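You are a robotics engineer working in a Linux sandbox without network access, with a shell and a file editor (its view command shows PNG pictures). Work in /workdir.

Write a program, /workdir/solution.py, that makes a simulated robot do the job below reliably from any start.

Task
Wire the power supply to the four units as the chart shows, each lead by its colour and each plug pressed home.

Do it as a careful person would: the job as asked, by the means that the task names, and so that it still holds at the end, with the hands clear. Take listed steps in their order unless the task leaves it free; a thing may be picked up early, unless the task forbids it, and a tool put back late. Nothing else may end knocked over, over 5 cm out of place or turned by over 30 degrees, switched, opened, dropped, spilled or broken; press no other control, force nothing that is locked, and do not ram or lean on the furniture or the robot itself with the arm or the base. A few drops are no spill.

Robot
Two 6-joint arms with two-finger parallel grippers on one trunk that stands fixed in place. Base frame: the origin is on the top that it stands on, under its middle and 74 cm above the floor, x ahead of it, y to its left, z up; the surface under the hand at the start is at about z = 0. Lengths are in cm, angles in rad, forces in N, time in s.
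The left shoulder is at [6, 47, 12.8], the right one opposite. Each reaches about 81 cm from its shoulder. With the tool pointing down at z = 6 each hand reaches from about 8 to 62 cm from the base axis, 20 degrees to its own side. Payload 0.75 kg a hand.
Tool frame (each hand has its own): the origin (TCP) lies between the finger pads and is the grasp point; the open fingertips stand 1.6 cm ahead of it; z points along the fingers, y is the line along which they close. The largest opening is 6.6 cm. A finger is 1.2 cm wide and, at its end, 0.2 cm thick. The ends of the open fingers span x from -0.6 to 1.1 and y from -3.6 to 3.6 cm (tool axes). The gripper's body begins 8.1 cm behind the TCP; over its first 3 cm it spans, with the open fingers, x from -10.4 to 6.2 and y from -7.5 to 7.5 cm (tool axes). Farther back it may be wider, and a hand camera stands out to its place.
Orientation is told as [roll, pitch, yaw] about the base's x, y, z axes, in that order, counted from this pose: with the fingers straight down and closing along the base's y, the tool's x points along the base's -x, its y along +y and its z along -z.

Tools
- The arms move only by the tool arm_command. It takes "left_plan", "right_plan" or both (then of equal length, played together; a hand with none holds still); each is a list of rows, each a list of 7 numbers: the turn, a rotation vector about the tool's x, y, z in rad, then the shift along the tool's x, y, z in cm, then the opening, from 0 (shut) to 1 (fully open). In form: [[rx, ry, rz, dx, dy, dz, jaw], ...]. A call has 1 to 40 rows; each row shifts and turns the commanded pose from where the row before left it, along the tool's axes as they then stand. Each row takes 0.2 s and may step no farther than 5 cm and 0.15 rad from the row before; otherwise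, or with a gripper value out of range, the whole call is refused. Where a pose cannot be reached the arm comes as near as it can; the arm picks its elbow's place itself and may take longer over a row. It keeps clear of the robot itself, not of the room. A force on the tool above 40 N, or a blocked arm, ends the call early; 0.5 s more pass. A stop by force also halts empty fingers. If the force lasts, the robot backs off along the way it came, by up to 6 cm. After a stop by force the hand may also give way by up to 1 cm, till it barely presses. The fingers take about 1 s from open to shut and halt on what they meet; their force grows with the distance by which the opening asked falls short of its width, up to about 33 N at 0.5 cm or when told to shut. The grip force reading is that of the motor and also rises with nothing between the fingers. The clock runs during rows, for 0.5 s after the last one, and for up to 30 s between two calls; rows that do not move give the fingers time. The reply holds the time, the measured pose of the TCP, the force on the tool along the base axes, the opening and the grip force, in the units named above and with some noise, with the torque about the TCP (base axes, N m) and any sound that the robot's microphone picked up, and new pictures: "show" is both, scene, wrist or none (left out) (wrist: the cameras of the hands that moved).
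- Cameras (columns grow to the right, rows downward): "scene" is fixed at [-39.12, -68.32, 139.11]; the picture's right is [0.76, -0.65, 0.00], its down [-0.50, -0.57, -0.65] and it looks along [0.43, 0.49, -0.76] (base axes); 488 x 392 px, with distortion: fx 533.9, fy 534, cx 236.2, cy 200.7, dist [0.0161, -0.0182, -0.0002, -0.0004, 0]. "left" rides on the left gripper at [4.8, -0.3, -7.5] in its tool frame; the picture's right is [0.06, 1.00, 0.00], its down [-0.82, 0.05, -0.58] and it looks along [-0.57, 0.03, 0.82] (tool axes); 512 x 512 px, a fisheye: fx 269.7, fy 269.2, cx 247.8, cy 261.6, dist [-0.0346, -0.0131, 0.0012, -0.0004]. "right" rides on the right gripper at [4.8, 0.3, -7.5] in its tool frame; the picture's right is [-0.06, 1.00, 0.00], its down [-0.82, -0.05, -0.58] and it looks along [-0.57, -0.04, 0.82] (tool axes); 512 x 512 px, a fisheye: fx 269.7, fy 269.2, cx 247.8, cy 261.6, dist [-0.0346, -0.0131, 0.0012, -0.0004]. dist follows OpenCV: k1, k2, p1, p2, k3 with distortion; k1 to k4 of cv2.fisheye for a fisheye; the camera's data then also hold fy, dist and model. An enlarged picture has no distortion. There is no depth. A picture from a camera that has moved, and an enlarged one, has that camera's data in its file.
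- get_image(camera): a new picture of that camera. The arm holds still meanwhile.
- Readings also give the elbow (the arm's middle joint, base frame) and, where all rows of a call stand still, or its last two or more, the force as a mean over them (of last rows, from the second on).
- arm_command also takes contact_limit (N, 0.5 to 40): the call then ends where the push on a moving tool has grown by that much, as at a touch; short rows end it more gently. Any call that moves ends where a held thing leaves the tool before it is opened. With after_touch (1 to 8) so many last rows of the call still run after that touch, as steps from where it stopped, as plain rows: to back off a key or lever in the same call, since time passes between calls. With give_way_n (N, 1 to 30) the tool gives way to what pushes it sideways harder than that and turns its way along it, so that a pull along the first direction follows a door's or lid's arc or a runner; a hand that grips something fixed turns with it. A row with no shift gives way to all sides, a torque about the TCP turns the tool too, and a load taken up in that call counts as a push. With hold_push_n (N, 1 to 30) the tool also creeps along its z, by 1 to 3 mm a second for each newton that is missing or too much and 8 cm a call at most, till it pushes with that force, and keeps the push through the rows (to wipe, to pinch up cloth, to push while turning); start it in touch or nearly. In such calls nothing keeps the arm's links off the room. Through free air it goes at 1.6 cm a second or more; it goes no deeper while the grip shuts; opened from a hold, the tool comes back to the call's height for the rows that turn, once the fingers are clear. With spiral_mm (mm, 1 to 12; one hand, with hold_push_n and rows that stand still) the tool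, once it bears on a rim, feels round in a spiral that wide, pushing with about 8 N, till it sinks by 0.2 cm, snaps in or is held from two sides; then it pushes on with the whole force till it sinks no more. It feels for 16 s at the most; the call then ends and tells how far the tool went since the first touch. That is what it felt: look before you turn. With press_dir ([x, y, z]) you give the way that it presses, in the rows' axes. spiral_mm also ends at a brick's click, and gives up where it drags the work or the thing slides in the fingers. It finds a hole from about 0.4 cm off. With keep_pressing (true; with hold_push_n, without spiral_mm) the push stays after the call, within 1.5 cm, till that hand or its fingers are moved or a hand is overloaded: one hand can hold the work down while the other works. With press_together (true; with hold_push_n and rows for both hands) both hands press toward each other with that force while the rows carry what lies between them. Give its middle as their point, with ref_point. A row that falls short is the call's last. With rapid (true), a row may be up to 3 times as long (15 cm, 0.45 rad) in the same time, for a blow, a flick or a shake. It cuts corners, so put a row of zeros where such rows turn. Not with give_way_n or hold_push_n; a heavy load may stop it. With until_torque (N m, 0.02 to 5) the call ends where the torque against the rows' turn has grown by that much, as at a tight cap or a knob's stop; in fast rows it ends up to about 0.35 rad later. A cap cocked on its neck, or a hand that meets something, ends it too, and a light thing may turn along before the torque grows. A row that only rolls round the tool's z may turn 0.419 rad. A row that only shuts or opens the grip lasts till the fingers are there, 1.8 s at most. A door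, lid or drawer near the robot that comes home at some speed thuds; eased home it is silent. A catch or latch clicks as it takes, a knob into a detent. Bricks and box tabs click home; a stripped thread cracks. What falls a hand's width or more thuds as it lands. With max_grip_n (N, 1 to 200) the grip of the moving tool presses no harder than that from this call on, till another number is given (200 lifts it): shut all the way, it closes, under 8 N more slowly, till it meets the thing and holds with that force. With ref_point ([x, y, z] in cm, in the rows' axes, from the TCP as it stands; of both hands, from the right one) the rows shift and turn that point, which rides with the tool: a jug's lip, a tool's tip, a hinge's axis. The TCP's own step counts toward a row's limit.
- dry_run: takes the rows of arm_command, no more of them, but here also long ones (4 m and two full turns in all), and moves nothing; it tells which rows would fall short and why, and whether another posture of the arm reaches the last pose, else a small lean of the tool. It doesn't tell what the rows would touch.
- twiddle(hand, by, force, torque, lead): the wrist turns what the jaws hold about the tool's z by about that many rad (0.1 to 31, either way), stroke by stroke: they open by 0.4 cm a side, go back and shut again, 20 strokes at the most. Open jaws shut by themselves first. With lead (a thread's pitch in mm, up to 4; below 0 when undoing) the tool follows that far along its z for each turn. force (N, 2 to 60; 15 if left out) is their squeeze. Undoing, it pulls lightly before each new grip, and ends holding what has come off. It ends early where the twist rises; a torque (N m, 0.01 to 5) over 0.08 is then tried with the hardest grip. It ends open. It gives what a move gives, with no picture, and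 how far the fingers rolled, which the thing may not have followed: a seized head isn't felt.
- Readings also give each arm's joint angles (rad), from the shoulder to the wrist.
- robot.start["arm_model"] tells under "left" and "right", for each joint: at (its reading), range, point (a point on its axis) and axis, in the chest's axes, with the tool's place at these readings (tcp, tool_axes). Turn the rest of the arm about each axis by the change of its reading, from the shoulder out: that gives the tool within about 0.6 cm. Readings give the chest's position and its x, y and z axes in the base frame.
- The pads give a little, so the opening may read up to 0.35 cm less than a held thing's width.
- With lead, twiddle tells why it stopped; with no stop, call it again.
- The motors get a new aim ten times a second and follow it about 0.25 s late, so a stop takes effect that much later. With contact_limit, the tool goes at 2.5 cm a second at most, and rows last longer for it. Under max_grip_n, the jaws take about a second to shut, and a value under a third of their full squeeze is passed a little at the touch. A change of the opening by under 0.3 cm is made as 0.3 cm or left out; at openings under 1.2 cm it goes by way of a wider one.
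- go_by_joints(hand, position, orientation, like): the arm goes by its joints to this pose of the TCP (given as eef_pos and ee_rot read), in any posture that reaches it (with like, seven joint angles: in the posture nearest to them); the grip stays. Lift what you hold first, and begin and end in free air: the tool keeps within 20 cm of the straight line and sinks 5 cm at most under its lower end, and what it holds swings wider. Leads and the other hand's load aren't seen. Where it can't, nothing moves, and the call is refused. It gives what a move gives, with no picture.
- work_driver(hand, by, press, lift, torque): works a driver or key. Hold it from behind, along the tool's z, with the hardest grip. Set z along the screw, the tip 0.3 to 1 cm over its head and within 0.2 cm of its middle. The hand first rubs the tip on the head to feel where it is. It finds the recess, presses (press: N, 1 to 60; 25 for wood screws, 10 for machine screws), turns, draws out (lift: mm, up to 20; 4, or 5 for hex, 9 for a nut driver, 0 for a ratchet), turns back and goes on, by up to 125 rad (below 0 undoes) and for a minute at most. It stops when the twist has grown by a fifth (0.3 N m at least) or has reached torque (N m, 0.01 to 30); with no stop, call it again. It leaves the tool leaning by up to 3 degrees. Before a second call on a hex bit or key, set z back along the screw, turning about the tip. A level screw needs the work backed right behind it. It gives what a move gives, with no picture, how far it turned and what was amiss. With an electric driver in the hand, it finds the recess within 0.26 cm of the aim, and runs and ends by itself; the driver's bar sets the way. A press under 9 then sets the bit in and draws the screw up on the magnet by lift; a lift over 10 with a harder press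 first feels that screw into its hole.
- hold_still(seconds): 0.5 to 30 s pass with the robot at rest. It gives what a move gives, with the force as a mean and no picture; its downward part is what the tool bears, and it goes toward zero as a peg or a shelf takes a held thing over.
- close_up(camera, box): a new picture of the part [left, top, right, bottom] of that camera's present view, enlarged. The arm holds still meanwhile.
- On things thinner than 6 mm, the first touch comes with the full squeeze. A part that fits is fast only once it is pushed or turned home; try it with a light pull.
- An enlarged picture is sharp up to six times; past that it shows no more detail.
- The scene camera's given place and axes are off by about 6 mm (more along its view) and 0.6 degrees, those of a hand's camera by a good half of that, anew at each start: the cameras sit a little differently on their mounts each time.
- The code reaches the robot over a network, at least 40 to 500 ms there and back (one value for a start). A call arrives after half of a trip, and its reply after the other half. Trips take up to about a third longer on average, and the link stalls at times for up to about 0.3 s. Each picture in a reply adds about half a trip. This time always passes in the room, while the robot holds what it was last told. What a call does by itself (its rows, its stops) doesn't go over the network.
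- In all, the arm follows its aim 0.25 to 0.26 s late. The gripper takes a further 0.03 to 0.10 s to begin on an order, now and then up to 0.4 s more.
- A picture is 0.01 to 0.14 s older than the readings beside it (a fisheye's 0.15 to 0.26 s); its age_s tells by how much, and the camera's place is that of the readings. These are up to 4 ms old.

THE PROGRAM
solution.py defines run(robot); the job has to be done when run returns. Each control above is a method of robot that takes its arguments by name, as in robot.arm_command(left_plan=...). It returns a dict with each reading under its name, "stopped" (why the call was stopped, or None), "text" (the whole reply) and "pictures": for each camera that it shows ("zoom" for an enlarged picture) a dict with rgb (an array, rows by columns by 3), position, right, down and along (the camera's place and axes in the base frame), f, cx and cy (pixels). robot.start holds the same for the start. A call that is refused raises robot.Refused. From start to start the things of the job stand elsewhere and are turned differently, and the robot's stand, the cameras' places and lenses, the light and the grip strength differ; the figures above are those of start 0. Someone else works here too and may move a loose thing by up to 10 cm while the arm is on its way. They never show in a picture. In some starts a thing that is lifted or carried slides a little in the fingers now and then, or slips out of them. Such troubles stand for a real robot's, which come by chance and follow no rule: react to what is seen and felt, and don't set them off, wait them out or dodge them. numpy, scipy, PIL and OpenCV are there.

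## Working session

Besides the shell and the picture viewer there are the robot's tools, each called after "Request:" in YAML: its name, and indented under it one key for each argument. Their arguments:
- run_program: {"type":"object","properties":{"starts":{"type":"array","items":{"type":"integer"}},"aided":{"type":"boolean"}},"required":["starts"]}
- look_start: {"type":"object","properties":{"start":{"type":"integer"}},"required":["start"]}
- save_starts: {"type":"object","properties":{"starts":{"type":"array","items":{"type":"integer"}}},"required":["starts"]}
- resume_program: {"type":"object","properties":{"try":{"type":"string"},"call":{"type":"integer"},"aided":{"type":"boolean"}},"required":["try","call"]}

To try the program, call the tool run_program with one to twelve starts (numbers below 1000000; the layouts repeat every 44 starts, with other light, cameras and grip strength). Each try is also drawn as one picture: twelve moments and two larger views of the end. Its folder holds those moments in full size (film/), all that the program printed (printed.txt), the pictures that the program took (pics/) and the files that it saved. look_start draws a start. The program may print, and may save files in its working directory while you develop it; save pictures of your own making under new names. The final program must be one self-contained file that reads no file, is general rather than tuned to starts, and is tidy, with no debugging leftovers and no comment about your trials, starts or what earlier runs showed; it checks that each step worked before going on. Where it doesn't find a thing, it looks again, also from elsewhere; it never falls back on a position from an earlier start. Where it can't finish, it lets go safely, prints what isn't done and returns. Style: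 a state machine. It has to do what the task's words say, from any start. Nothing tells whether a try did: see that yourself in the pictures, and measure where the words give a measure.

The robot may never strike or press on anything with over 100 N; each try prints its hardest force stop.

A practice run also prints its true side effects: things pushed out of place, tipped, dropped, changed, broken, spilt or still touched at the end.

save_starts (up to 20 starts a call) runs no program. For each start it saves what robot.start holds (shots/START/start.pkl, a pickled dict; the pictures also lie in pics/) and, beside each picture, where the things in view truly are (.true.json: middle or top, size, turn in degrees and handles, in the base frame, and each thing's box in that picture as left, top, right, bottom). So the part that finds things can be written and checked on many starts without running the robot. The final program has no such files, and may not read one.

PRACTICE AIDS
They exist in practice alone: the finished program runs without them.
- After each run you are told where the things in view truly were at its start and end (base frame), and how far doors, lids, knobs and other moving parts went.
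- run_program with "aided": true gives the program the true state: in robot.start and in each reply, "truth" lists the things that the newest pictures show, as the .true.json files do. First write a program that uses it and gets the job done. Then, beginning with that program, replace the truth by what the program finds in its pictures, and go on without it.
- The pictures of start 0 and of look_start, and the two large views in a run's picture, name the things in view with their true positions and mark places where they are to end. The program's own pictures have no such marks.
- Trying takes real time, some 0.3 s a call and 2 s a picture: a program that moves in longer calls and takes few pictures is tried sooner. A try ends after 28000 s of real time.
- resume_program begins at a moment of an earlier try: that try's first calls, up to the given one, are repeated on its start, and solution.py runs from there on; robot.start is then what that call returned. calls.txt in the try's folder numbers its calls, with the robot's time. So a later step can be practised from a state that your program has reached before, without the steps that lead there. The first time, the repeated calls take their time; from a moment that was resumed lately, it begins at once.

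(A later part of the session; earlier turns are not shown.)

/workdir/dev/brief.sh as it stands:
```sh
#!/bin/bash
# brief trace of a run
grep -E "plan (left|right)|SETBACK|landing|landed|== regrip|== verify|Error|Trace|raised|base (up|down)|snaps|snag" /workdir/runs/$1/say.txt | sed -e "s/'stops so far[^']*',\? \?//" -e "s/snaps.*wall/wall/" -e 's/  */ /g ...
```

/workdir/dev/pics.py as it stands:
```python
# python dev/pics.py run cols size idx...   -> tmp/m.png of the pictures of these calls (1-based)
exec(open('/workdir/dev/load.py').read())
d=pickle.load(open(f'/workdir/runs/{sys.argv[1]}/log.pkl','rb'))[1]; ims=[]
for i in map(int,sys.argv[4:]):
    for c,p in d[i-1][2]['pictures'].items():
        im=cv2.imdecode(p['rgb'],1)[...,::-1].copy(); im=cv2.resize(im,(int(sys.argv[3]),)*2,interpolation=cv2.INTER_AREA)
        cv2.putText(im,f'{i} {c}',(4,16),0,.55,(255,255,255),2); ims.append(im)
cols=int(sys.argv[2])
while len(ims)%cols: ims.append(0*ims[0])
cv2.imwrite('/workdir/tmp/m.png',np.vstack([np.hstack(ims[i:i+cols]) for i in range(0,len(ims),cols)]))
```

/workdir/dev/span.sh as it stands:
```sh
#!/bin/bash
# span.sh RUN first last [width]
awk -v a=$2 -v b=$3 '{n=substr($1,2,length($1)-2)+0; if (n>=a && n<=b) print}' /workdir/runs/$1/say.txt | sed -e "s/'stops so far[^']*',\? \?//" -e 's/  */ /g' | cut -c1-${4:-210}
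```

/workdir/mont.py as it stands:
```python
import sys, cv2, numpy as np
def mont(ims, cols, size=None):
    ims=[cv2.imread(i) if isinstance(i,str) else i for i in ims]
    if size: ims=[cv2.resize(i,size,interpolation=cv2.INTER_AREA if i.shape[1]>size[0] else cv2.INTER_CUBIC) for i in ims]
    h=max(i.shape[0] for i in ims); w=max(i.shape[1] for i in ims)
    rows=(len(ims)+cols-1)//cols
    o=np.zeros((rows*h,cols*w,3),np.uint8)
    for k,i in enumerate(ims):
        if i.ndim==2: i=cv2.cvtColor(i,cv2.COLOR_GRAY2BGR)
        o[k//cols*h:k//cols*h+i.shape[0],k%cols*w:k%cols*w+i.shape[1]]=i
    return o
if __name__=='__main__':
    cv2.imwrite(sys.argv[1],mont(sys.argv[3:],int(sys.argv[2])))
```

```bash
cd /workdir && dev/span.sh 022_start13 41 70 230; dev/span.sh 022_start13 278 298 230
```

```text
[41] look right marks 12 tool [ 35.44 -16.13 13.97] resid [-0.03 -0.04 0.02]
[41] note red ['[ 34.35 -13.8 0.66] ax[-0.9 -0.44 0.02] s0.98', '[ 32.56 -10.01 0.65] ax[-0.9 -0.44 0. ] s0.98'] 2 TRUE [32.6, -9.6, 0.7] y116 t90 [34.4, -13.4, 0.7] y116 t90
[41] note blue ['[43.15 35.69 0.63] ax[-0.97 -0.22 0.1 ] s0.94', '[44.27 31.65 0.66] ax[-0.97 -0.17 0.16] s0.94'] 0 TRUE [42.8, 36.2, 0.7] y106 t90 [43.9, 32.1, 0.7] y106 t90
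[41] note yellow ['[32.6 32.52 0.66] ax[-0.78 0.63 0. ] s0.97', '[29.97 29.28 0.64] ax[-0.77 0.63 -0. ] s0.97'] 0 TRUE [32.3, 33.0, 0.7] y51 t90 [29.7, 29.7, 0.7] y51 t90
[41] note green ['[ 30.63 -21.74 0.76] ax[-0.94 0.32 -0.13] s0.97', '[ 28.8 -25.74 0.44] ax[-0.95 0.25 -0.17] s0.94'] 2 TRUE [30.8, -21.4, 0.7] y70 t90 [29.3, -25.3, 0.7] y70 t90
[41] traced 3333333333320000000000233333 under 12 foot 0.9
[41] plan right 90 cost 9.0 red [ 34.35 -13.8 0.66] [ 19.02 -18.02 0.64] LIFT left [ 9.9 -2.44 4.94]
[41] == pick red t=98 wall=228
[43] loose [ 34.26 -13.8 0.64] ax[-0.91 -0.41 -0.03] s0.96 inhand [-0.02 -0.22 8.65] F -0.1 TRUE [32.6, -9.6, 0.7] y116 t90 [34.4, -13.4, 0.7] y116 t90
[45] loose [ 34.27 -13.85 0.64] ax[-0.91 -0.4 -0.06] s0.95 inhand [ 0.63 -0.18 4.91] F 4.0 TRUE [32.6, -9.6, 0.7] y116 t90 [34.4, -13.4, 0.7] y116 t90
[50] loose [ 34.24 -13.78 0.64] ax[-0.9 -0.43 -0. ] s0.93 inhand [0.1 0.07 1.71] F 5.7 TRUE [32.6, -9.6, 0.7] y116 t90 [34.4, -13.4, 0.7] y116 t90
[53] loose [ 34.24 -13.8 0.64] ax[-0.9 -0.43 -0.01] s0.91 inhand [0.11 0.08 1.69] F 8.4 TRUE [32.6, -9.6, 0.7] y116 t90 [34.4, -13.4, 0.7] y116 t90
[56] loose [ 34.24 -13.79 0.64] ax[-0.9 -0.43 -0. ] s0.93 inhand [0.1 0.09 1.67] F 12.3 TRUE [32.6, -9.6, 0.7] y116 t90 [34.4, -13.4, 0.7] y116 t90
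[59] loose [ 34.25 -13.79 0.64] ax[-0.9 -0.43 -0.01] s0.93 inhand [0.1 0.09 1.66] F 15.7 TRUE [32.6, -9.6, 0.7] y116 t90 [34.4, -13.4, 0.7] y116 t90
[62] loose [ 34.26 -13.79 0.64] ax[-0.9 -0.43 -0.01] s0.93 inhand [0.13 0.08 1.65] F 21.2 TRUE [32.6, -9.6, 0.7] y116 t90 [34.4, -13.4, 0.7] y116 t90
[65] loose [ 34.23 -13.8 0.64] ax[-0.9 -0.43 -0. ] s0.93 inhand [ 0.31 -0. 1.6 ] F 23.2 TRUE [32.6, -9.6, 0.7] y116 t90 [34.4, -13.4, 0.7] y116 t90
[68] loose [ 34.24 -13.78 0.64] ax[-0.9 -0.43 -0. ] s0.93 inhand [ 0.33 -0.02 1.58] F 22.5 TRUE [32.6, -9.6, 0.7] y116 t90 [34.4, -13.4, 0.7] y116 t90
[69] !! SETBACK pick the red plug keeps moving away []
[69] == recover red t=126 wall=294
[70] relax [] [ 34.85 -14.35 2.06] [ 2.5 0.4 -0.5]
[278] look right marks 15 tool [ 40.85 -13.91 14.96] resid [0.01 0.01 0. ]
[278] note red ['[ 34.43 -13.76 0.7 ] ax[-0.9 -0.44 0.02] s0.98', '[32.64 -9.98 0.69] ax[-0.89 -0.45 0.03] s0.97'] 2 TRUE [32.6, -9.6, 0.7] y116 t90 [34.4, -13.4, 0.7] y116 t90
[278] note blue ['[43.15 35.69 0.63] ax[-0.97 -0.22 0.1 ] s0.94', '[44.27 31.65 0.66] ax[-0.97 -0.17 0.16] s0.94'] 1 TRUE [42.8, 36.2, 0.7] y106 t90 [43.9, 32.1, 0.7] y106 t90
[278] note yellow ['[32.6 32.52 0.66] ax[-0.78 0.63 0. ] s0.97', '[29.97 29.28 0.64] ax[-0.77 0.63 -0. ] s0.97'] 0 TRUE [32.3, 33.0, 0.7] y51 t90 [29.7, 29.7, 0.7] y51 t90
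[278] note green ['[ 42. -16.6 1.23] ax[-0.71 -0.56 -0.43] s0.97'] 1 TRUE [42.8, -2.9, 6.0] y76 t0 [42.1, -16.2, 1.1] y145 t67
[278] == make_plan green t=462 wall=1193
[278] plan right 52 cost 3.9 green [ 42. -16.6 1.23] BRUSH 
[278] == pick green t=462 wall=1193
[280] loose [ 41.94 -16.65 1.06] ax[-0.68 -0.55 -0.49] s0.97 inhand [ 0.25 -0.13 8.68] F 4.3 TRUE [42.8, -2.9, 6.0] y76 t0 [42.1, -16.2, 1.1] y145 t67
[282] loose [ 42.02 -16.59 0.64] ax[-0.77 -0.6 -0.21] s0.97 inhand [-0.25 -0.07 3.54] F -1.2 TRUE [42.8, -2.9, 6.0] y76 t0 [42.1, -16.2, 1.1] y145 t67
[287] loose [ 42.19 -16.45 0.64] ax[-0.77 -0.64 -0.09] s0.93 inhand [ 0.01 -0.15 1.14] F 3.5 TRUE [42.8, -2.9, 6.0] y76 t0 [42.3, -16.1, 0.9] y141 t80
[287] !! SETBACK pick the green plug lies too close to something []
[287] == recover green t=474 wall=1228
[288] relax [] [ 42.46 -16.03 1.71] [-12.8 -11.1 -0.9]
[289] grip 2.6 2.59 [ 42.46 -16.03 1.72]
[291] relax ["stopped in row 2 (right hand): the force on the tool changed by as much as was asked; the commanded pose now lies on the row's line, as far along as the tool got"] [ 45. -13.78 7.48] [-4. -3.7 -0.9]
[292] !! SETBACK recover the right arm was stopped ['right hand out of reach, approached as far as the arm can: row 2 (row 2: joint 5 at its end (1 is at the shoulder); short by 1.7 cm and 0.0 rad)']
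[292] == recover green t=480 wall=1252
[293] relax ["stopped in row 2 (right hand): the force on the tool changed by as much as was asked; the commanded pose now lies on the row's line, as far along as the tool got"] [ 44.88 -13.86 7.12] [9.7 7.9 0.2]
[294] grip 2.6 2.59 [ 44.82 -14.03 6.56]
[296] relax ["stopped in row 3 (right hand): the force on the tool changed by as much as was asked; the commanded pose now lies on the row's line, as far along as the tool got"] [ 45.16 -13.75 8.55] [-0.4 0.4 0.1]
[297] !! SETBACK recover the right arm was stopped ['right hand out of reach, approached as far as the arm can: row 1 (row 1: joint 5 at its end (1 is at the shoulder); short by 0.6 cm and 0.0 rad)']
[297] == recover green t=485 wall=1261
[298] relax ["stopped in row 2 (right hand): the force on the tool changed by as much as was asked; the commanded pose now lies on the row's line, as far along as the tool got"] [ 44.94 -13.8 8. ] [-1.7 -1.6 -2. ]
```

```bash
cd /workdir && cat src/40_plug.py
```

```text
# ---------------------------------------------------------------- plugs

# The plug's profile: places along it, counted from its middle toward the pin, and radii.
PIN = np.array([(2.27, 0.157), (2.105, 0.272), (1.345, 0.272)])
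BODY = np.array([(1.345, 0.562), (1.227, 0.639), (-1.106, 0.639), (-1.33, 0.528)])
RELIEF = np.array([(-1.33, 0.392), (-2.27, 0.282)])
CORD = np.array([(-2.27, 0.18), (-3.2, 0.18)])
PIN_TIP, BODY_FRONT, BODY_REAR, RELIEF_END = PIN[0, 0], BODY[0, 0], BODY[-1, 0], RELIEF[-1, 0]
BODY_RADIUS, CORD_RADIUS, HOME_DEPTH = BODY[1, 1], CORD[0, 1], PIN_TIP - BODY_FRONT

# Balls that cover a plug's coloured parts and the start of its cord: places along it and radii.
PLUG_COVER = np.array([(0.85, 0.76), (0.3, 0.74), (-0.3, 0.74), (-0.85, 0.74), (-1.6, 0.5), (-2.1, 0.42), (-2.6, 0.32),
                       (-3.1, 0.32)])

# Where the outline is sampled: along the sides, and at angles (degrees) round each chamfered end.
SIDE_SAMPLES = np.array([(along, BODY_RADIUS) for along in np.linspace(-1.0, 1.1, 8)]
                        + [(along, np.interp(-along, -RELIEF[:, 0], RELIEF[:, 1])) for along in (-1.75, -2.1)]
                        + [(along, PIN[1, 1]) for along in (1.75, 1.95)])
END_SAMPLES = [(PIN[0], PIN[1], (15, 35, 55, 72, 85)), (BODY[0], BODY[1], (25, 45, 62, 80)),
               (BODY[3], BODY[2], (12, 25, 45, 62)), (RELIEF[1], RELIEF[1], (40,))]


class Plug:
    """A plug's middle and the direction in which its pin points."""

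    def __init__(self, centre, axis, score=0.0):
        self.centre, self.axis, self.score = np.array(centre, float), unit(axis), score

    def at(self, along):
        return self.centre + np.multiply.outer(along, self.axis)

    def moved(self, pose):
        return Plug(pose(self.centre), pose.R @ self.axis, self.score)

    def swung(self, rotvec, pivot):
        axis = turn(rotvec) @ self.axis
        return Plug(self.at(pivot) - pivot * axis, axis)

    @property
    def tip(self):
        return self.at(PIN_TIP)

    @property
    def floor(self):
        """The height of whatever the plug rests on."""
        return max(0.0, min(self.centre[2] - BODY_RADIUS, self.tip[2]))

    def settled(self, eye):
        """A plug that seems to lie just off the table or the base's top, moved onto it along the line of sight."""
        sight, height = self.centre - eye, self.centre[2] - BODY_RADIUS
        gaps = [gap for gap in (height, height - TOP) if -0.45 < gap < 0.65 and abs(self.axis[2]) < 0.25]
        if not gaps or unit(sight)[2] > -0.3:
            return self
        return Plug(self.centre - sight * gaps[0] / sight[2], self.axis, self.score)


def plug_outline(centres, axes, eye):
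    """Points on each plug's outline as seen from eye, their outward directions, and which part colour from none."""
    c, a = centres[:, None], axes[:, None]
    sight = unit(c - eye)
    facing = np.sum(sight * a, axis=2)
    side = unit(np.cross(a, sight))
    along, radii = np.vstack([SIDE_SAMPLES, SIDE_SAMPLES * [1, -1]]).T
    points, normals = [c + along[:, None] * a + radii[:, None] * side], [np.sign(radii)[:, None] * side]
    coloured = [(along < BODY_FRONT) & ((along > BODY_REAR) | (np.abs(facing) < 0.7))]
    for (end, rim), (start, radius), angles in END_SAMPLES:
        angles = rad(np.r_[angles, 180 - np.array(angles)])[:, None]
        sight = unit(c + end * a - eye)
        ahead = np.sign(end) * unit(a - np.sum(a * sight, axis=2, keepdims=True) * sight)
        outward = np.cos(angles) * side + np.sin(angles) * ahead
        lengthwise = np.sum(outward * a, axis=2, keepdims=True)
        radial = outward - lengthwise * a
        on_face = np.abs(lengthwise * (end - start)) > norm(radial, axis=2, keepdims=True) * (radius - rim)
        points.append(c + np.where(on_face, end, start) * a + np.where(on_face, rim, radius) * unit(radial))
        normals.append(outward)
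        off_middle = np.abs(np.sum((points[-1] - c) * side, axis=2))
        coloured.append((off_middle > 0.3) | (facing > -0.1) if end == BODY_FRONT else off_middle > 0.45)
    return tuple(np.concatenate(parts, axis=1) for parts in (points, normals, coloured))


def behind_blocks(base, eye, points):
    """Whether the machine base stands between eye and each point."""
    start = base.local(eye)
    way = (base.local(points) - start)[..., None, None, :] + 1e-9
    cuts = (BLOCKS + [[0.1], [-0.1]] - start) / way
    enter, leave = cuts.min(axis=-2).max(axis=-1), cuts.max(axis=-2).min(axis=-1)
    return np.any((enter < leave) & (enter > 0) & (enter < 1), axis=-1)


class Guesses:
    """Plug poses to be refined, trusted to within swing and, at pivot, shift (a length, or three as columns)."""

    def __init__(self, plugs, shift, swing, pivot=0.0):
        self.pivot, self.places = pivot, np.array([plug.at(pivot) for plug in plugs])
        self.axes = np.array([plug.axis for plug in plugs])
        self.sideways = np.array([across(axis) for axis in self.axes])
        self.trust = np.linalg.inv(block_diag(np.dot(shift, np.eye(3)), swing, swing)).T
        self.x = np.zeros((len(plugs), 5))

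    def poses(self, change=0.0):
        x = self.x + change
        axes = unit(self.axes + np.einsum("nk,nkj->nj", x[:, 3:], self.sideways))
        return self.places + x[:, :3] - self.pivot * axes, axes

    def improve(self, misses, weight):
        """One damped Gauss-Newton step; misses(centres, axes) gives a row for each guess."""
        r = misses(*self.poses())
        slope = np.stack([(misses(*self.poses(0.02 * step)) - r) / 0.02 for step in np.eye(5)], axis=2)
        prior = self.trust @ self.trust.T
        normal = np.einsum("nk,nki,nkj->nij", weight, slope, slope) + prior + np.diag([2, 2, 2, 6, 6])
        step = np.linalg.solve(normal, (np.einsum("nk,nki,nk->ni", weight, slope, r) + self.x @ prior)[..., None])
        self.x -= step[..., 0] / np.maximum(1, np.abs(step[..., 0] / [1, 1, 1, 0.35, 0.35]).max(axis=1, keepdims=True))


def fit_edges(view, guesses):
    """The guess that comes to lie best on the edges in an enlarged view, pin included; its score is their strength."""
    image = np.sqrt(cv2.GaussianBlur(view.rgb.astype(np.float32), (0, 0), 1.0) + 4)
    steps = np.arange(-12, 12.1, 0.5)
    for softness in (5, 4, 3, 2, 2, 1.5, 1.2, 1, 1, 1):
        points, normals, _ = plug_outline(*guesses.poses(), view.pose.p)
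        pixels = view.pixels(points)
        normals = unit(view.pixels(points + 0.01 * normals) - pixels)
        lines = pixels[:, :, None] + steps[:, None] * normals[:, :, None]
        profiles = view.sample(image, lines.reshape(len(points), -1, 2)).reshape(*lines.shape[:3], 3)
        rise = norm(profiles[:, :, 4:] - profiles[:, :, :-4], axis=-1)
        rise *= (rise >= ndimage.maximum_filter1d(rise, 7, axis=-1)) \
            & np.all((lines > 0) & (lines < view.size - 1), axis=(2, 3))[..., None]
        strength = rise / (rise + 0.6) / (1 + (steps[2:-2] / (1.5 * softness)) ** 2)
        edges = pixels + steps[2:-2][strength.argmax(axis=-1), None] * normals

        def misses(centres, axes):
            return np.sum((view.pixels(plug_outline(centres, axes, view.pose.p)[0]) - edges) * normals, axis=-1)

        guesses.improve(misses, strength.max(axis=-1) / softness ** 2)
    return max(map(Plug, *guesses.poses(), strength.max(axis=-1).mean(axis=1)), key=lambda plug: plug.score)


class PlugFinder:
    """Fits the plug's shape to the patches of one colour in views of an unchanged scene, leaving out a known twin's."""

    def __init__(self, views, colour, base, twin=None):
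        self.views, self.colour, self.base, self.twin = views, colour, base, twin

    def _seen(self, view, points):
        seen = view.shows(points) & ~behind_blocks(self.base, view.pose.p, points)
        if self.twin is not None:
            balls = self.twin.at(PLUG_COVER[:, 0]) - view.pose.p
            beside = np.sum(balls ** 2, axis=1) - (unit(points - view.pose.p) @ balls.T) ** 2 > PLUG_COVER[:, 1] ** 2
            seen &= beside.all(axis=-1)
        return seen

    def without(self, twin):
        return PlugFinder(self.views, self.colour, self.base, twin)

    def would_show(self, plug):
        return any(norm(plug.centre - view.pose.p) < 40 and self._seen(view, plug.at(np.array([-2.0, 0.0, 1.5]))).all()
                   for view in self.views)

    def _misses(self, centres, axes):
        """How far each outline point lies from the patch's edge, and the plug under the table, in expected errors."""
        misses = []
        for view in self.views:
            points = plug_outline(centres, axes, view.pose.p)[0]
            pixels = view.pixels(points)
            depth = ndimage.map_coordinates(view.colour_depth(self.colour), np.moveaxis(pixels[..., ::-1], -1, 0),
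                                            order=1, mode="nearest") + 0.4
            scale = view.focal[0] / norm(points - view.pose.p, axis=2)
            misses.append(depth / np.hypot(0.6, 0.025 * scale))
        lowest = centres[:, 2:] + np.minimum(PIN_TIP * axes[:, 2:] - 0.1, -BODY_RADIUS + 0.05)
        return np.concatenate(misses + [np.minimum(lowest, 0) / 0.15], axis=1)

    def _usable(self, centres, axes):
        outlines = [plug_outline(centres, axes, view.pose.p) for view in self.views]
        return np.concatenate([coloured & self._seen(view, points)
                               for view, (points, _, coloured) in zip(self.views, outlines)], axis=1)

    def fit(self, guesses):
        """The guess that comes to agree best with the patches."""
        for softness in (12, 10, 8, 6, 5, 4, 3, 3, 2, 2, 2, 2):
            weight = self._usable(*guesses.poses()) / (1 + (self._misses(*guesses.poses())[:, :-1] / softness) ** 2)
            guesses.improve(self._misses, np.c_[weight, np.ones(len(weight))])
        return max(map(self.rated, map(Plug, *guesses.poses())), key=lambda plug: plug.score)

    def sharpen(self, plug, shift=0.4):
        """The plug as the edges in the first view place it; the patches tell little of its lean toward the camera."""
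        view = self.views[0]
        sight = unit(plug.at(BODY_FRONT) - view.pose.p)
        hinge = unit(np.cross(plug.axis, sight))
        guesses = [plug.swung(hinge * angle, BODY_FRONT).moved(Pose(p=far * sight))
                   for angle in rad(np.arange(-24, 25, 4)) for far in (-0.3, 0.0, 0.3)]
        sharp = fit_edges(view, Guesses(guesses, shift, 0.3, BODY_FRONT))
        return Plug(sharp.centre, sharp.axis, plug.score) if sharp.score > 0.36 else plug

    def rated(self, plug):
        """The plug, scored 1 where its silhouette and the patches agree in full and 0 or less where they do not."""
        u, v = across(plug.axis)
        angles = np.linspace(0, 2 * np.pi, 16, endpoint=False)[:, None]
        circle = np.cos(angles) * u + np.sin(angles) * v
        grid = np.stack(np.meshgrid(*[np.linspace(-3.2, 3.2, 65)] * 2), axis=-1)
        errors, weights = [], []
        for view in self.views:
            sight = plug.centre - view.pose.p
            plane = np.array(across(unit(sight)))
            shape = np.zeros(grid.shape[:2], np.uint8)
            for part in (BODY, RELIEF, CORD):
                rays = np.concatenate([plug.at(along) + radius * circle for along, radius in part]) - view.pose.p
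                flat = (rays @ plane.T) * (sight @ sight / np.maximum(rays @ sight, 1e-3))[:, None]
                corners = np.round(np.clip(flat + 3.2, -50, 50) * 160).astype(np.int32)
                cv2.fillConvexPoly(shape, cv2.convexHull(corners), 1, shift=4)
                if part is RELIEF:
                    solid = shape.copy()
            near = cv2.dilate(solid, cv2.getStructuringElement(cv2.MORPH_ELLIPSE, (11, 11))) > 0
            points = plug.centre + grid[near] @ plane
            seen = self._seen(view, points)
            depth = (view.sample(view.colour_depth(self.colour), view.pixels(points), -9) + 0.4) \
                * norm(sight) / view.focal[0]
            inside = shape[near] > 0
            wrong = np.clip(np.where(inside, -depth - 0.04, depth) / 0.06, 0, 1) * np.where(inside, 1, 1.5)
            errors.append(wrong[seen].sum() / solid.sum())
            weights.append(np.sum(seen & inside) / solid.sum())
        return Plug(plug.centre, plug.axis, 1 - (sum(errors) + 0.03) / (sum(weights) + 0.03))

    def _pair(self, plug):
        """Two plugs that lie against each other, if that explains the patch that this one fits but poorly."""
        side = unit(np.cross(plug.axis, UP))
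        beside = [Plug(plug.at(ahead) + aside * side, level(heading))
                  for ahead in (-1, 1) for aside in (-1.5, 1.5) for heading in np.arange(8) * np.pi / 4]
        first, second = self.without(plug).fit(Guesses(beside, 1.5, 1.5)), plug
        for _ in range(2):
            guesses = [second] + [Plug(second.centre, level(heading)) for heading in np.arange(8) * np.pi / 4]
            first, second = self.without(first).fit(Guesses(guesses, 1.0, 1.0)), first
        spines = [plug.at(np.linspace(-1.0, 1.0, 5)) for plug in (first, second)]
        distinct = cdist(*spines).min() > 0.9 and any(
            self.without(second)._seen(view, spines[0]).mean() > 0.7 for view in self.views)
        return [first, second] if distinct and min(first.score, second.score) > max(0.75, plug.score) else []

    def search(self):
        """All plugs that the views agree on, the surest first."""
        heights = np.arange(0.65, 9.5, 0.35)
        starts = []
        for view in self.views:
            for pixel, size in zip(*view.blobs(self.colour)):
                points = np.array([view.on_plane(pixel, height) for height in heights])
                thickness = (size + 0.4) * norm(points - view.pose.p, axis=1) / view.focal[0]
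                agreement = -4 * np.abs(thickness - BODY_RADIUS) - 0.02 * heights
                for other in self.views:
                    depth = other.sample(other.colour_depth(self.colour), other.pixels(points), -9)
                    agreement += self._seen(other, points) * np.clip(
                        depth * norm(points - other.pose.p, axis=1) / other.focal[0], -0.6, 0.6)
                k = np.argmax(agreement)
                if 0.38 < thickness[k] < 1.1:
                    starts.append((agreement[k], points[k]))
        headings = np.arange(8) * np.pi / 4
        axes = [-UP] + [[np.cos(heading), np.sin(heading), -dip] for heading in headings for dip in (0, 1)]
        tried, plugs = [], []
        for _, start in sorted(starts, key=lambda pair: -pair[0]):
            if len(tried) < 8 and all(norm(start - point) > 1.1 for point in tried + [p.centre for p in plugs]):
                tried.append(start)
                plugs.append(self.fit(Guesses([Plug(start, axis) for axis in axes], 2.0, 3.0)))
        best, found = max(plugs, key=lambda plug: plug.score, default=None), []
        if best is not None and 0.3 < best.score < 0.85 and best.centre[2] < 2.5:
            plugs += self._pair(best)
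        for plug in sorted(plugs, key=lambda plug: -plug.score):
            if plug.score > 0.6 and all(norm(plug.centre - other.centre) > 1.15 for other in found):
                found.append(plug)
        return found
```

```bash
cd /workdir && python dev/pics.py 022_start13 3 460 41 49 50 && dev/brief.sh 022_start8 170 | tail -42
```

```text
[203] plan left 90 cost 6.9 yellow [18.38 46.65 0.65] [24.7 34.69 0.64] overhang 3.3 
[204] !! SETBACK pinch_cord the left arm was stopped ["left : row 15 (row 15: the arm would meet the robot's body; short by 1.6 cm and 0.0 rad)", ]
[242] plan left -70 cost 33.7 blue [29.3 45.93 0.65] [20.97 34.73 0.64] 
[270] !! SETBACK pick the left arm was stopped ['stopped in row 1 (left hand): the force on the tool passed its limit at 40 N  measured one']
[284] plan left 70 cost 6.9 yellow [18.37 46.63 0.66] [24.7 34.68 0.64] overhang 3.3 
[289] !! SETBACK pinch_cord the left arm was stopped ["left : row 1 (row 1: the arm would meet the robot's body; short by 1.4 cm and 0.0 rad)", ]
[303] plan left -90 cost 6.8 blue [29.3 45.95 0.51] [21. 34.85 0.64] overhang 3.3 
[321] plan left 52 cost 5.7 blue [21.01 34.08 0.6 ] B 
[336] landing [27.64 34.21 0.64] ax[-0.17 0.98 0. ] s0.00
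[337] landed TRUE [30.5, 17.3, 9.3] y147 t1 [25.8, 33.9, 0.9] y-19 t78
[363] plan left 52 cost 2.0 blue [26.12 34.54 0.9 ] PUMP 
[405] plan right 52 cost 7.0 green [ 18.48 -15.7 0.7 ] D 
[420] landing [ 29.22 -12.42 0.64] ax[-0.17 -0.98 0. ] s0.00
[421] landed TRUE [35.0, -0.9, 1.4] y27 t57 [31.7, 4.2, 9.8] y77 t3
[451] plan right -105 cost 28.8 green [35.34 -0.63 1.28] [ 27.52 -13.04 0.64] 
[475] plan left 52 cost 3.9 green [ 28.14 -10.06 1.3 ] BRUSH 
[516] plan left 58 cost 8.7 red [10.38 -3.93 0.66] LAMP 
[532] landing [25.01 -6.94 0.64] ax[ 0.17 -0.98 0. ] s0.00
[533] landed TRUE [22.0, 9.7, 9.2] y60 t7 [23.5, -7.1, 1.1] y164 t65
[563] plan left 58 cost 4.5 red [23.57 -6.81 1.12] A 
[578] !! SETBACK insert the red plug has turned too far in the fingers []
[590] plan left 52 cost 2.7 red [12.77 15.73 3.41] A 
[592] !! SETBACK pick the red plug lies too close to something []
[599] plan left -70 cost 29.5 red [15.01 13.45 1.28] [ 4.74 19.83 0.64] 
[623] plan left 64 cost 4.7 red [11.3 14.51 0.88] A 
[671] plan left 90 cost 7.2 yellow [17.89 47.07 0.69] [24.47 35.22 0.64] overhang 6.3 
[677] !! SETBACK pinch_cord the left arm was stopped ["left : row 1 (row 1: the arm would meet the robot's body; short by 0.4 cm and 0.0 rad)", ]
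[692] plan left -70 cost 6.1 yellow [17.9 47.02 0.62] [24.46 35.26 0.64] overhang 3.3 
[696] !! SETBACK pinch_cord the left arm was stopped ["left : row 1 (row 1: the arm would meet the robot's body; short by 1.0 cm and 0.0 rad)", ]
[711] plan left -90 cost 7.4 yellow [17.91 46.97 0.65] [24.47 35.22 0.64] overhang 7.3 
[718] !! SETBACK pinch_cord the left arm was stopped ['stopped in row 1 (left hand): the force on the tool passed its limit at 40 N  measured one']
[732] plan left 70 cost 6.5 yellow [17.59 53.46 0.58] [36.42 48.6 0.64] overhang 3.3 
[750] plan left 64 cost 10.0 yellow [23.24 46. 0.6 ] HEATER 
[765] landing [ 19.83 -13.46 0.64] ax[-0.17 -0.98 0. ] s0.00
[766] landed TRUE [16.5, -11.6, 0.7] y171 t89 [23.0, 3.2, 9.3] y52 t3
[789] == regrip yellow t=1369 wall=4207
[821] plan right 58 cost 8.5 yellow [ 16.98 -12.45 0.88] C 
[882] plan left 44 cost 8.1 yellow [31. 8.69 5.21] C 
[884] !! SETBACK pick the yellow plug lies too close to something []
[891] plan left 105 cost 31.4 yellow [29.73 10.44 5.49] [ 8.71 17.42 0.64] 
[900] !! SETBACK pick the yellow plug lies too close to something []
[903] wall 4840
```

View /workdir/tmp/m.png

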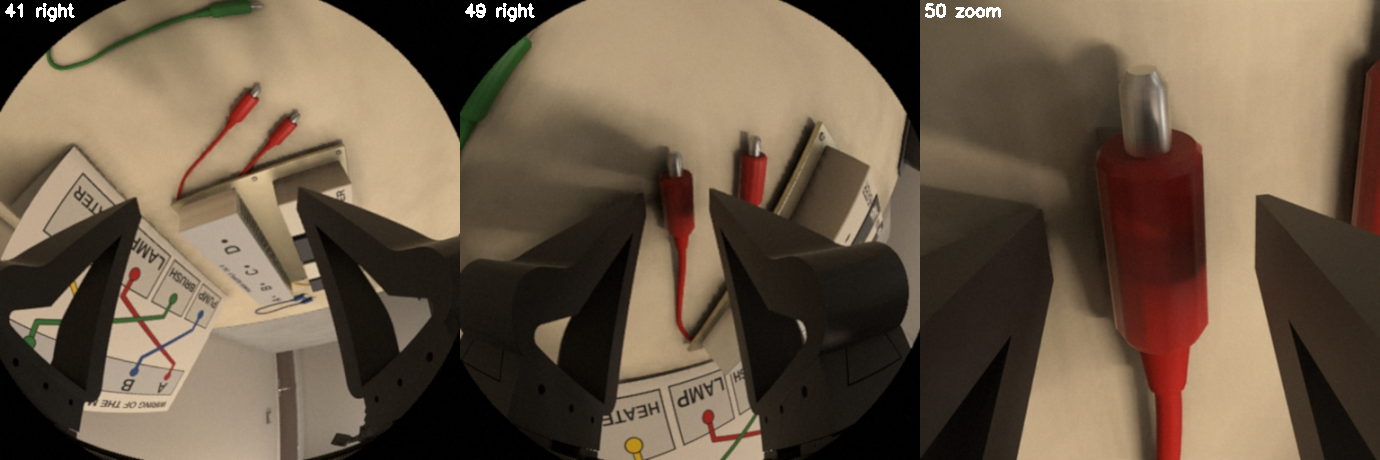

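```bash
cd /workdir && cat dev/rows.py dev/load.py; python dev/rows.py 022_start13 44 69 2; python dev/rows.py 022_start13 86 110 3; dev/span.sh 022_start13 82 110 200 | grep loose
```

```text
# python dev/rows.py run first last : commanded path of these calls
exec(open('/workdir/dev/load.py').read())
first,d=pickle.load(open(f'/workdir/runs/{sys.argv[1]}/log.pkl','rb'))
for i in range(int(sys.argv[2]),int(sys.argv[3])+1):
    n,kw,r=d[i-1]; prev=next(x[2] for x in d[i-2::-1] if 'left_eef_pos' in x[2])
    side=next((s for s in SIDES if s+'_plan' in kw),None)
    print(i,n,side,{k:v for k,v in kw.items() if not k.endswith('_plan')})
    if side:
        p=reading_of(prev,side)
        for k,row in enumerate(kw[side+'_plan']):
            p=p@Pose(turn(row[:3]),row[3:6])
            if k%int(sys.argv[4] if len(sys.argv)>4 else 1)==0 or k==len(kw[side+'_plan'])-1: print('    ',k+1,p.p,'z',p.R[:,2],'x',p.R[:,0])
    if 'left_eef_pos' in r:
        for s in ([side] if side else SIDES): print('  ->',s,r[s+'_eef_pos'],'F',r[s+'_contact_force'],'M',r[s+'_moment'],'q',r[s+'_joint angles'],r['stopped'])
import glob,pickle,sys,json,time
sys.path.insert(0,'/workdir')
exec(compile(''.join(open(f).read() for f in sorted(glob.glob('/workdir/src/*.py'))),'/workdir/tmp/all.py','exec'))
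open('/workdir/tmp/all.py','w').write(''.join(open(f).read() for f in sorted(glob.glob('/workdir/src/*.py'))))
from mont import mont
np.set_printoptions(precision=2,suppress=True,linewidth=170)
def read_pose(r,h): return Pose(Rotation.from_euler('xyz',r[h+'_ee_rot']).as_matrix()@FINGERS_DOWN,r[h+'_eef_pos'])
def truth(rep,name): return [t for t in rep.get('truth',[]) if t['name']==name]
def base_pose(t): return Pose(turn(UP*rad(t['yaw'])),[*t['centre'][:2],0])
def load_run(f):
    d=pickle.load(open(f'/workdir/runs/{f}/log.pkl','rb'))
    def unpack(r):
        r=dict(r); r['pictures']={c:dict(p,rgb=cv2.imdecode(p['rgb'],1) if p['rgb'].ndim<3 else p['rgb']) for c,p in r.get('pictures',{}).items()}; return r
    if isinstance(d,tuple): return unpack(d[0]),[(n,kw,unpack(r)) for n,kw,r in d[1]]
    return unpack(d[0][1]),[(t,{},unpack(r)) for t,r in d[1:]]
class Fake:
    def __init__(s,start): s.start=start
def draw_plug(view,plug,im=None,colour=None):
    im=view.rgb[...,::-1].copy() if im is None else im
    if colour: im[np.abs(view.colour_depth(colour))<.5]=(255,0,255)
    pts,_,tr=plug_outline(plug.centre[None],plug.axis[None],view.pose.p)
    for p,t,s in zip(view.pixels(pts[0]),tr[0],view.shows(pts[0])): cv2.circle(im,tuple(np.round(p*16).astype(int).tolist()),20,(0,255,0) if t and s else (0,0,255),-1,cv2.LINE_AA,4)
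    for a in (PIN_TIP,RELIEF_END): cv2.circle(im,tuple(np.round(view.pixels(plug.at(a))*16).astype(int).tolist()),30,(255,255,0),-1,cv2.LINE_AA,4)
    return im
def replay_views(f,cell,side='left',learn=True):
    """views of a logged run: list of (index, view, truth, tool)"""
    first,log=load_run(f); out=[]; a=cell.arms[side]; last=None
    for i,(n,kw,r) in enumerate(log):
        if side+'_eef_pos' in r: cell.reply=r
        for c,p in r['pictures'].items():
            if c==side:
                v=cell._hand_view(a,p); v.marks=cell._sight_base(a,v); last=v
            elif c=='zoom' and kw.get('camera')==side:
                v=View(p,cell.calibration.mount(side),a.opening(),last.light); v.pose=last.pose; v.marks=last.marks
            else: continue
            out.append((i+1,v,r.get('truth',[]),a.tool()))
    return out
_RUNS={}
def at_calls(run,idx):
    """cell as calibrated before these calls, and their views"""
    if run not in _RUNS: _RUNS[run]=(pickle.load(open(f'/workdir/runs/{run}/log.pkl','rb')),pickle.load(open(f'/workdir/runs/{run}/snaps.pkl','rb')))
    (first,log),snaps=_RUNS[run]
    un=lambda r:dict(r,pictures={c:dict(p,rgb=cv2.imdecode(p['rgb'],1)) for c,p in r['pictures'].items()})
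    cell=Cell(Fake(un(first))); s=([s for s in snaps if s['calls']<=idx[0]] or snaps[:1])[-1]
    cell.calibration.x,cell.calibration.cov=s['x'].copy(),s['cov'].copy(); cell.room.chart=Pose(*s['chart']); cell.room.seated.update(s['seated'])
    for c,v in s['loose'].items(): cell.room.loose[c]=[Plug(*p) for p in v]
    views=[]
    for i in idx:
        r=un(log[i-1][2]); cell.reply=next(x[2] for x in log[i-1::-1] if 'left_eef_pos' in x[2])
        (c,p),=r['pictures'].items(); a=cell.arms[c]; v=cell._hand_view(a,p); v.marks=cell._sight_base(a,v); views.append(v)
    return cell,views,r.get('truth',[])
def finds(run):
    """(colour, [look call indices]) of each look_round in find_plugs"""
    import re; out=[]; state=None; cur=[]
    for l in open(f'/workdir/runs/{run}/say.txt'):
        m=re.match(r'\[(\d+)\] (.*)',l)
        if not m: continue
        if m[2].startswith('== '): state=m[2].split()[1:3]; cur=[]
        elif m[2].startswith('look') and state[0]=='find_plugs': cur.append(int(m[1]))
        elif m[2].startswith('  note') and cur: out.append((state[1],cur)); cur=[]
    return out
44 arm_command right {}
     1 [ 36.29 -16.61   8.09] z [-0.21  0.48 -0.85] x [-0.93 -0.38  0.02]
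     3 [ 35.67 -15.48   5.66] z [-0.18  0.49 -0.85] x [-0.93 -0.36 -0.01]
     4 [ 35.52 -15.2    5.05] z [-0.17  0.49 -0.85] x [-0.93 -0.36 -0.02]
  -> right [36.0, -15.18, 5.46] F [0.9, -0.2, 4.0] M [-0.14, 0.15, 0.19] q [0.579, 0.321, 0.0, 1.848, 0.681, 0.941, -0.188] None
45 get_image None {'camera': 'right'}
46 arm_command right {}
     1 [ 35.59 -14.83   4.48] z [-0.15  0.5  -0.85] x [-0.94 -0.35 -0.03]
     2 [ 35.17 -14.47   3.5 ] z [-0.14  0.5  -0.85] x [-0.94 -0.34 -0.05]
  -> right [35.18, -14.34, 3.45] F [1.8, 1.3, 4.4] M [-0.08, 0.17, 0.2] q [0.616, 0.344, 0.0, 1.892, 0.712, 0.85, -0.22] None
47 arm_command right {}
     1 [ 35.07 -14.13   2.84] z [-0.14  0.5  -0.85] x [-0.94 -0.34 -0.04]
  -> right [35.15, -14.1, 2.89] F [1.5, 1.3, 4.1] M [-0.12, 0.18, 0.2] q [0.621, 0.356, 0.0, 1.897, 0.724, 0.829, -0.223] None
48 arm_command right {}
     1 [ 35.04 -13.98   2.52] z [-0.14  0.5  -0.85] x [-0.94 -0.34 -0.04]
  -> right [34.99, -14.04, 2.54] F [2.0, -0.4, 5.7] M [-0.15, 0.19, 0.21] q [0.625, 0.36, 0.0, 1.904, 0.733, 0.819, -0.229] None
49 get_image None {'camera': 'right'}
50 close_up None {'camera': 'right', 'box': [169, 153, 315, 299]}
51 arm_command right {}
     1 [ 35.03 -13.83   2.35] z [-0.19  0.48 -0.86] x [-0.93 -0.36 -0.  ]
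  -> right [35.05, -14.01, 2.5] F [-7.4, -7.6, 8.4] M [-0.03, -0.06, -0.15] q [0.62, 0.382, 0.0, 1.868, 0.716, 0.871, -0.209] None
52 get_image None {'camera': 'right'}
53 close_up None {'camera': 'right', 'box': [168, 152, 317, 301]}
54 arm_command right {}
     1 [ 35.03 -13.82   2.34] z [-0.19  0.48 -0.86] x [-0.93 -0.36  0.  ]
  -> right [35.06, -13.98, 2.48] F [-9.4, -9.9, 12.3] M [-0.14, -0.01, -0.14] q [0.618, 0.391, 0.0, 1.854, 0.709, 0.89, -0.206] None
55 get_image None {'camera': 'right'}
56 close_up None {'camera': 'right', 'box': [167, 152, 317, 302]}
57 arm_command right {}
     1 [ 35.03 -13.8    2.33] z [-0.2   0.48 -0.86] x [-0.93 -0.37  0.01]
  -> right [35.07, -13.97, 2.47] F [-11.5, -13.7, 15.7] M [-0.25, -0.06, -0.17] q [0.618, 0.396, 0.0, 1.845, 0.702, 0.902, -0.201] None
58 get_image None {'camera': 'right'}
59 close_up None {'camera': 'right', 'box': [167, 152, 317, 302]}
60 arm_command right {}
     1 [ 35.03 -13.8    2.34] z [-0.19  0.48 -0.86] x [-0.93 -0.37  0.  ]
  -> right [35.1, -13.94, 2.47] F [-6.9, -13.4, 21.2] M [-0.37, 0.52, 0.12] q [0.62, 0.396, 0.0, 1.843, 0.698, 0.902, -0.195] None
61 get_image None {'camera': 'right'}
62 close_up None {'camera': 'right', 'box': [167, 151, 317, 302]}
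63 arm_command right {}
     1 [ 35.04 -13.79   2.33] z [-0.2   0.48 -0.86] x [-0.93 -0.37  0.01]
  -> right [35.18, -13.79, 2.47] F [-3.0, -11.6, 23.2] M [-0.66, 0.55, 0.29] q [0.621, 0.396, 0.0, 1.845, 0.7, 0.892, -0.195] None
64 get_image None {'camera': 'right'}
65 close_up None {'camera': 'right', 'box': [165, 149, 315, 299]}
66 arm_command right {}
     1 [ 35.04 -13.76   2.33] z [-0.2   0.48 -0.86] x [-0.93 -0.37  0.01]
  -> right [35.19, -13.74, 2.47] F [-2.0, -9.5, 22.5] M [-0.53, 0.24, 0.08] q [0.623, 0.396, 0.0, 1.845, 0.702, 0.888, -0.204] None
67 get_image None {'camera': 'right'}
68 close_up None {'camera': 'right', 'box': [165, 149, 313, 298]}
69 arm_command right {}
     1 [ 35.05 -13.74   2.33] z [-0.19  0.48 -0.86] x [-0.93 -0.37  0.01]
  -> right [35.2, -13.74, 2.46] F [-6.4, -12.8, 22.5] M [-0.4, 0.45, 0.1] q [0.623, 0.396, 0.0, 1.845, 0.702, 0.888, -0.204] None
86 get_image None {'camera': 'right'}
87 arm_command right {}
     1 [ 34.47 -15.56   4.18] z [ 0.13  0.59 -0.8 ] x [0.94 0.17 0.29]
     2 [ 34.69 -15.     3.4 ] z [ 0.07  0.57 -0.82] x [0.95 0.22 0.23]
  -> right [34.25, -15.14, 3.12] F [-6.7, -4.6, 0.7] M [0.03, -0.15, -0.17] q [0.656, 0.227, 0.0, 2.126, 0.923, 0.525, 2.756] None
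88 arm_command right {}
     1 [ 34.62 -14.54   2.75] z [ 0.07  0.57 -0.82] x [0.95 0.22 0.23]
  -> right [34.73, -14.72, 2.68] F [-6.1, -5.2, 2.3] M [-0.05, 0.11, 0.16] q [0.656, 0.255, 0.0, 2.101, 0.925, 0.527, 2.752] None
89 arm_command right {}
     1 [ 34.73 -14.32   2.45] z [ 0.07  0.57 -0.82] x [0.95 0.22 0.23]
  -> right [34.79, -14.29, 2.51] F [-4.6, -4.5, 4.0] M [-0.01, 0.19, 0.26] q [0.66, 0.265, 0.0, 2.096, 0.962, 0.525, 2.707] None
90 get_image None {'camera': 'right'}
91 close_up None {'camera': 'right', 'box': [164, 158, 317, 310]}
92 arm_command right {}
     1 [ 34.76 -14.25   2.36] z [ 0.05  0.56 -0.82] x [0.95 0.23 0.21]
  -> right [34.81, -14.19, 2.49] F [-7.9, -6.1, 4.4] M [-0.03, -0.18, -0.19] q [0.66, 0.272, 0.0, 2.087, 0.951, 0.536, 2.728] None
93 get_image None {'camera': 'right'}
94 close_up None {'camera': 'right', 'box': [167, 161, 320, 313]}
95 arm_command right {}
     1 [ 34.76 -14.2    2.35] z [ 0.05  0.57 -0.82] x [0.95 0.22 0.22]
  -> right [34.82, -14.17, 2.49] F [-7.6, -7.0, 4.6] M [-0.02, -0.18, -0.21] q [0.658, 0.274, 0.0, 2.079, 0.932, 0.546, 2.747] None
96 get_image None {'camera': 'right'}
97 close_up None {'camera': 'right', 'box': [168, 161, 318, 312]}
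98 arm_command right {}
     1 [ 34.76 -14.18   2.36] z [ 0.05  0.56 -0.82] x [0.95 0.23 0.21]
  -> right [34.82, -14.17, 2.49] F [-7.7, -8.0, 9.3] M [-0.18, -0.09, -0.07] q [0.658, 0.276, 0.0, 2.077, 0.93, 0.548, 2.747] None
99 get_image None {'camera': 'right'}
100 close_up None {'camera': 'right', 'box': [167, 161, 320, 313]}
101 arm_command right {}
     1 [ 34.76 -14.19   2.36] z [ 0.04  0.56 -0.83] x [0.95 0.23 0.21]
  -> right [34.83, -14.14, 2.47] F [-8.5, -8.6, 8.9] M [-0.1, -0.1, -0.25] q [0.66, 0.276, 0.0, 2.075, 0.92, 0.546, 2.756] None
102 get_image None {'camera': 'right'}
103 close_up None {'camera': 'right', 'box': [166, 160, 320, 315]}
104 arm_command right {}
     1 [ 34.77 -14.17   2.35] z [ 0.05  0.56 -0.82] x [0.95 0.23 0.21]
  -> right [34.82, -14.14, 2.47] F [-5.5, -5.8, 13.0] M [-0.27, -0.01, -0.01] q [0.661, 0.276, 0.0, 2.075, 0.92, 0.546, 2.756] None
105 get_image None {'camera': 'right'}
106 close_up None {'camera': 'right', 'box': [166, 161, 320, 314]}
107 arm_command right {}
     1 [ 34.76 -14.17   2.35] z [ 0.05  0.56 -0.82] x [0.95 0.23 0.21]
  -> right [34.83, -14.14, 2.47] F [-8.2, -8.7, 14.3] M [-0.29, -0.25, -0.13] q [0.66, 0.276, 0.0, 2.075, 0.92, 0.548, 2.754] None
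108 get_image None {'camera': 'right'}
109 close_up None {'camera': 'right', 'box': [166, 161, 320, 314]}
110 arm_command right {}
     1 [ 34.77 -14.16   2.35] z [ 0.05  0.56 -0.82] x [0.95 0.23 0.21]
  -> right [34.87, -14.1, 2.49] F [-4.3, -6.7, 15.9] M [-0.36, -0.13, -0.13] q [0.658, 0.278, 0.0, 2.073, 0.93, 0.55, 2.747] None
[84] loose [ 34.26 -13.86 0.64] ax[-0.93 -0.35 -0.14] s0.97 inhand [-0.32 0.58 8.68] F 4.0 TRUE [32.6, -9.6, 0.7] y116 t90 [34.4, -13.4, 0.7] y116 t90
[86] loose [ 34.25 -13.81 0.64] ax[-0.91 -0.42 -0.03] s0.97 inhand [-0.49 0.15 4.67] F 4.1 TRUE [32.6, -9.6, 0.7] y116 t90 [34.4, -13.4, 0.7] y116 t90
[91] loose [ 34.23 -13.88 0.64] ax[-0.9 -0.43 -0. ] s0.97 inhand [-0.25 0.04 1.64] F 4.0 TRUE [32.6, -9.6, 0.7] y116 t90 [34.4, -13.4, 0.7] y116 t90
[94] loose [ 34.25 -13.85 0.64] ax[-0.9 -0.43 -0.01] s0.97 inhand [-0.26 0.08 1.59] F 4.4 TRUE [32.6, -9.6, 0.7] y116 t90 [34.4, -13.4, 0.7] y116 t90
[97] loose [ 34.24 -13.84 0.64] ax[-0.9 -0.43 -0. ] s0.97 inhand [-0.26 0.07 1.59] F 4.6 TRUE [32.6, -9.6, 0.7] y116 t90 [34.4, -13.4, 0.7] y116 t90
[100] loose [ 34.23 -13.87 0.64] ax[-0.9 -0.43 0. ] s0.97 inhand [-0.27 0.09 1.58] F 9.3 TRUE [32.6, -9.6, 0.7] y116 t90 [34.4, -13.4, 0.7] y116 t90
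[103] loose [ 34.25 -13.84 0.64] ax[-0.9 -0.43 -0.01] s0.97 inhand [-0.27 0.07 1.56] F 8.9 TRUE [32.6, -9.6, 0.7] y116 t90 [34.4, -13.4, 0.7] y116 t90
[106] loose [ 34.24 -13.84 0.64] ax[-0.9 -0.43 -0. ] s0.97 inhand [-0.26 0.07 1.56] F 13.0 TRUE [32.6, -9.6, 0.7] y116 t90 [34.4, -13.4, 0.7] y116 t90
[109] loose [ 34.24 -13.84 0.64] ax[-0.9 -0.43 -0. ] s0.97 inhand [-0.27 0.07 1.56] F 14.3 TRUE [32.6, -9.6, 0.7] y116 t90 [34.4, -13.4, 0.7] y116 t90
```

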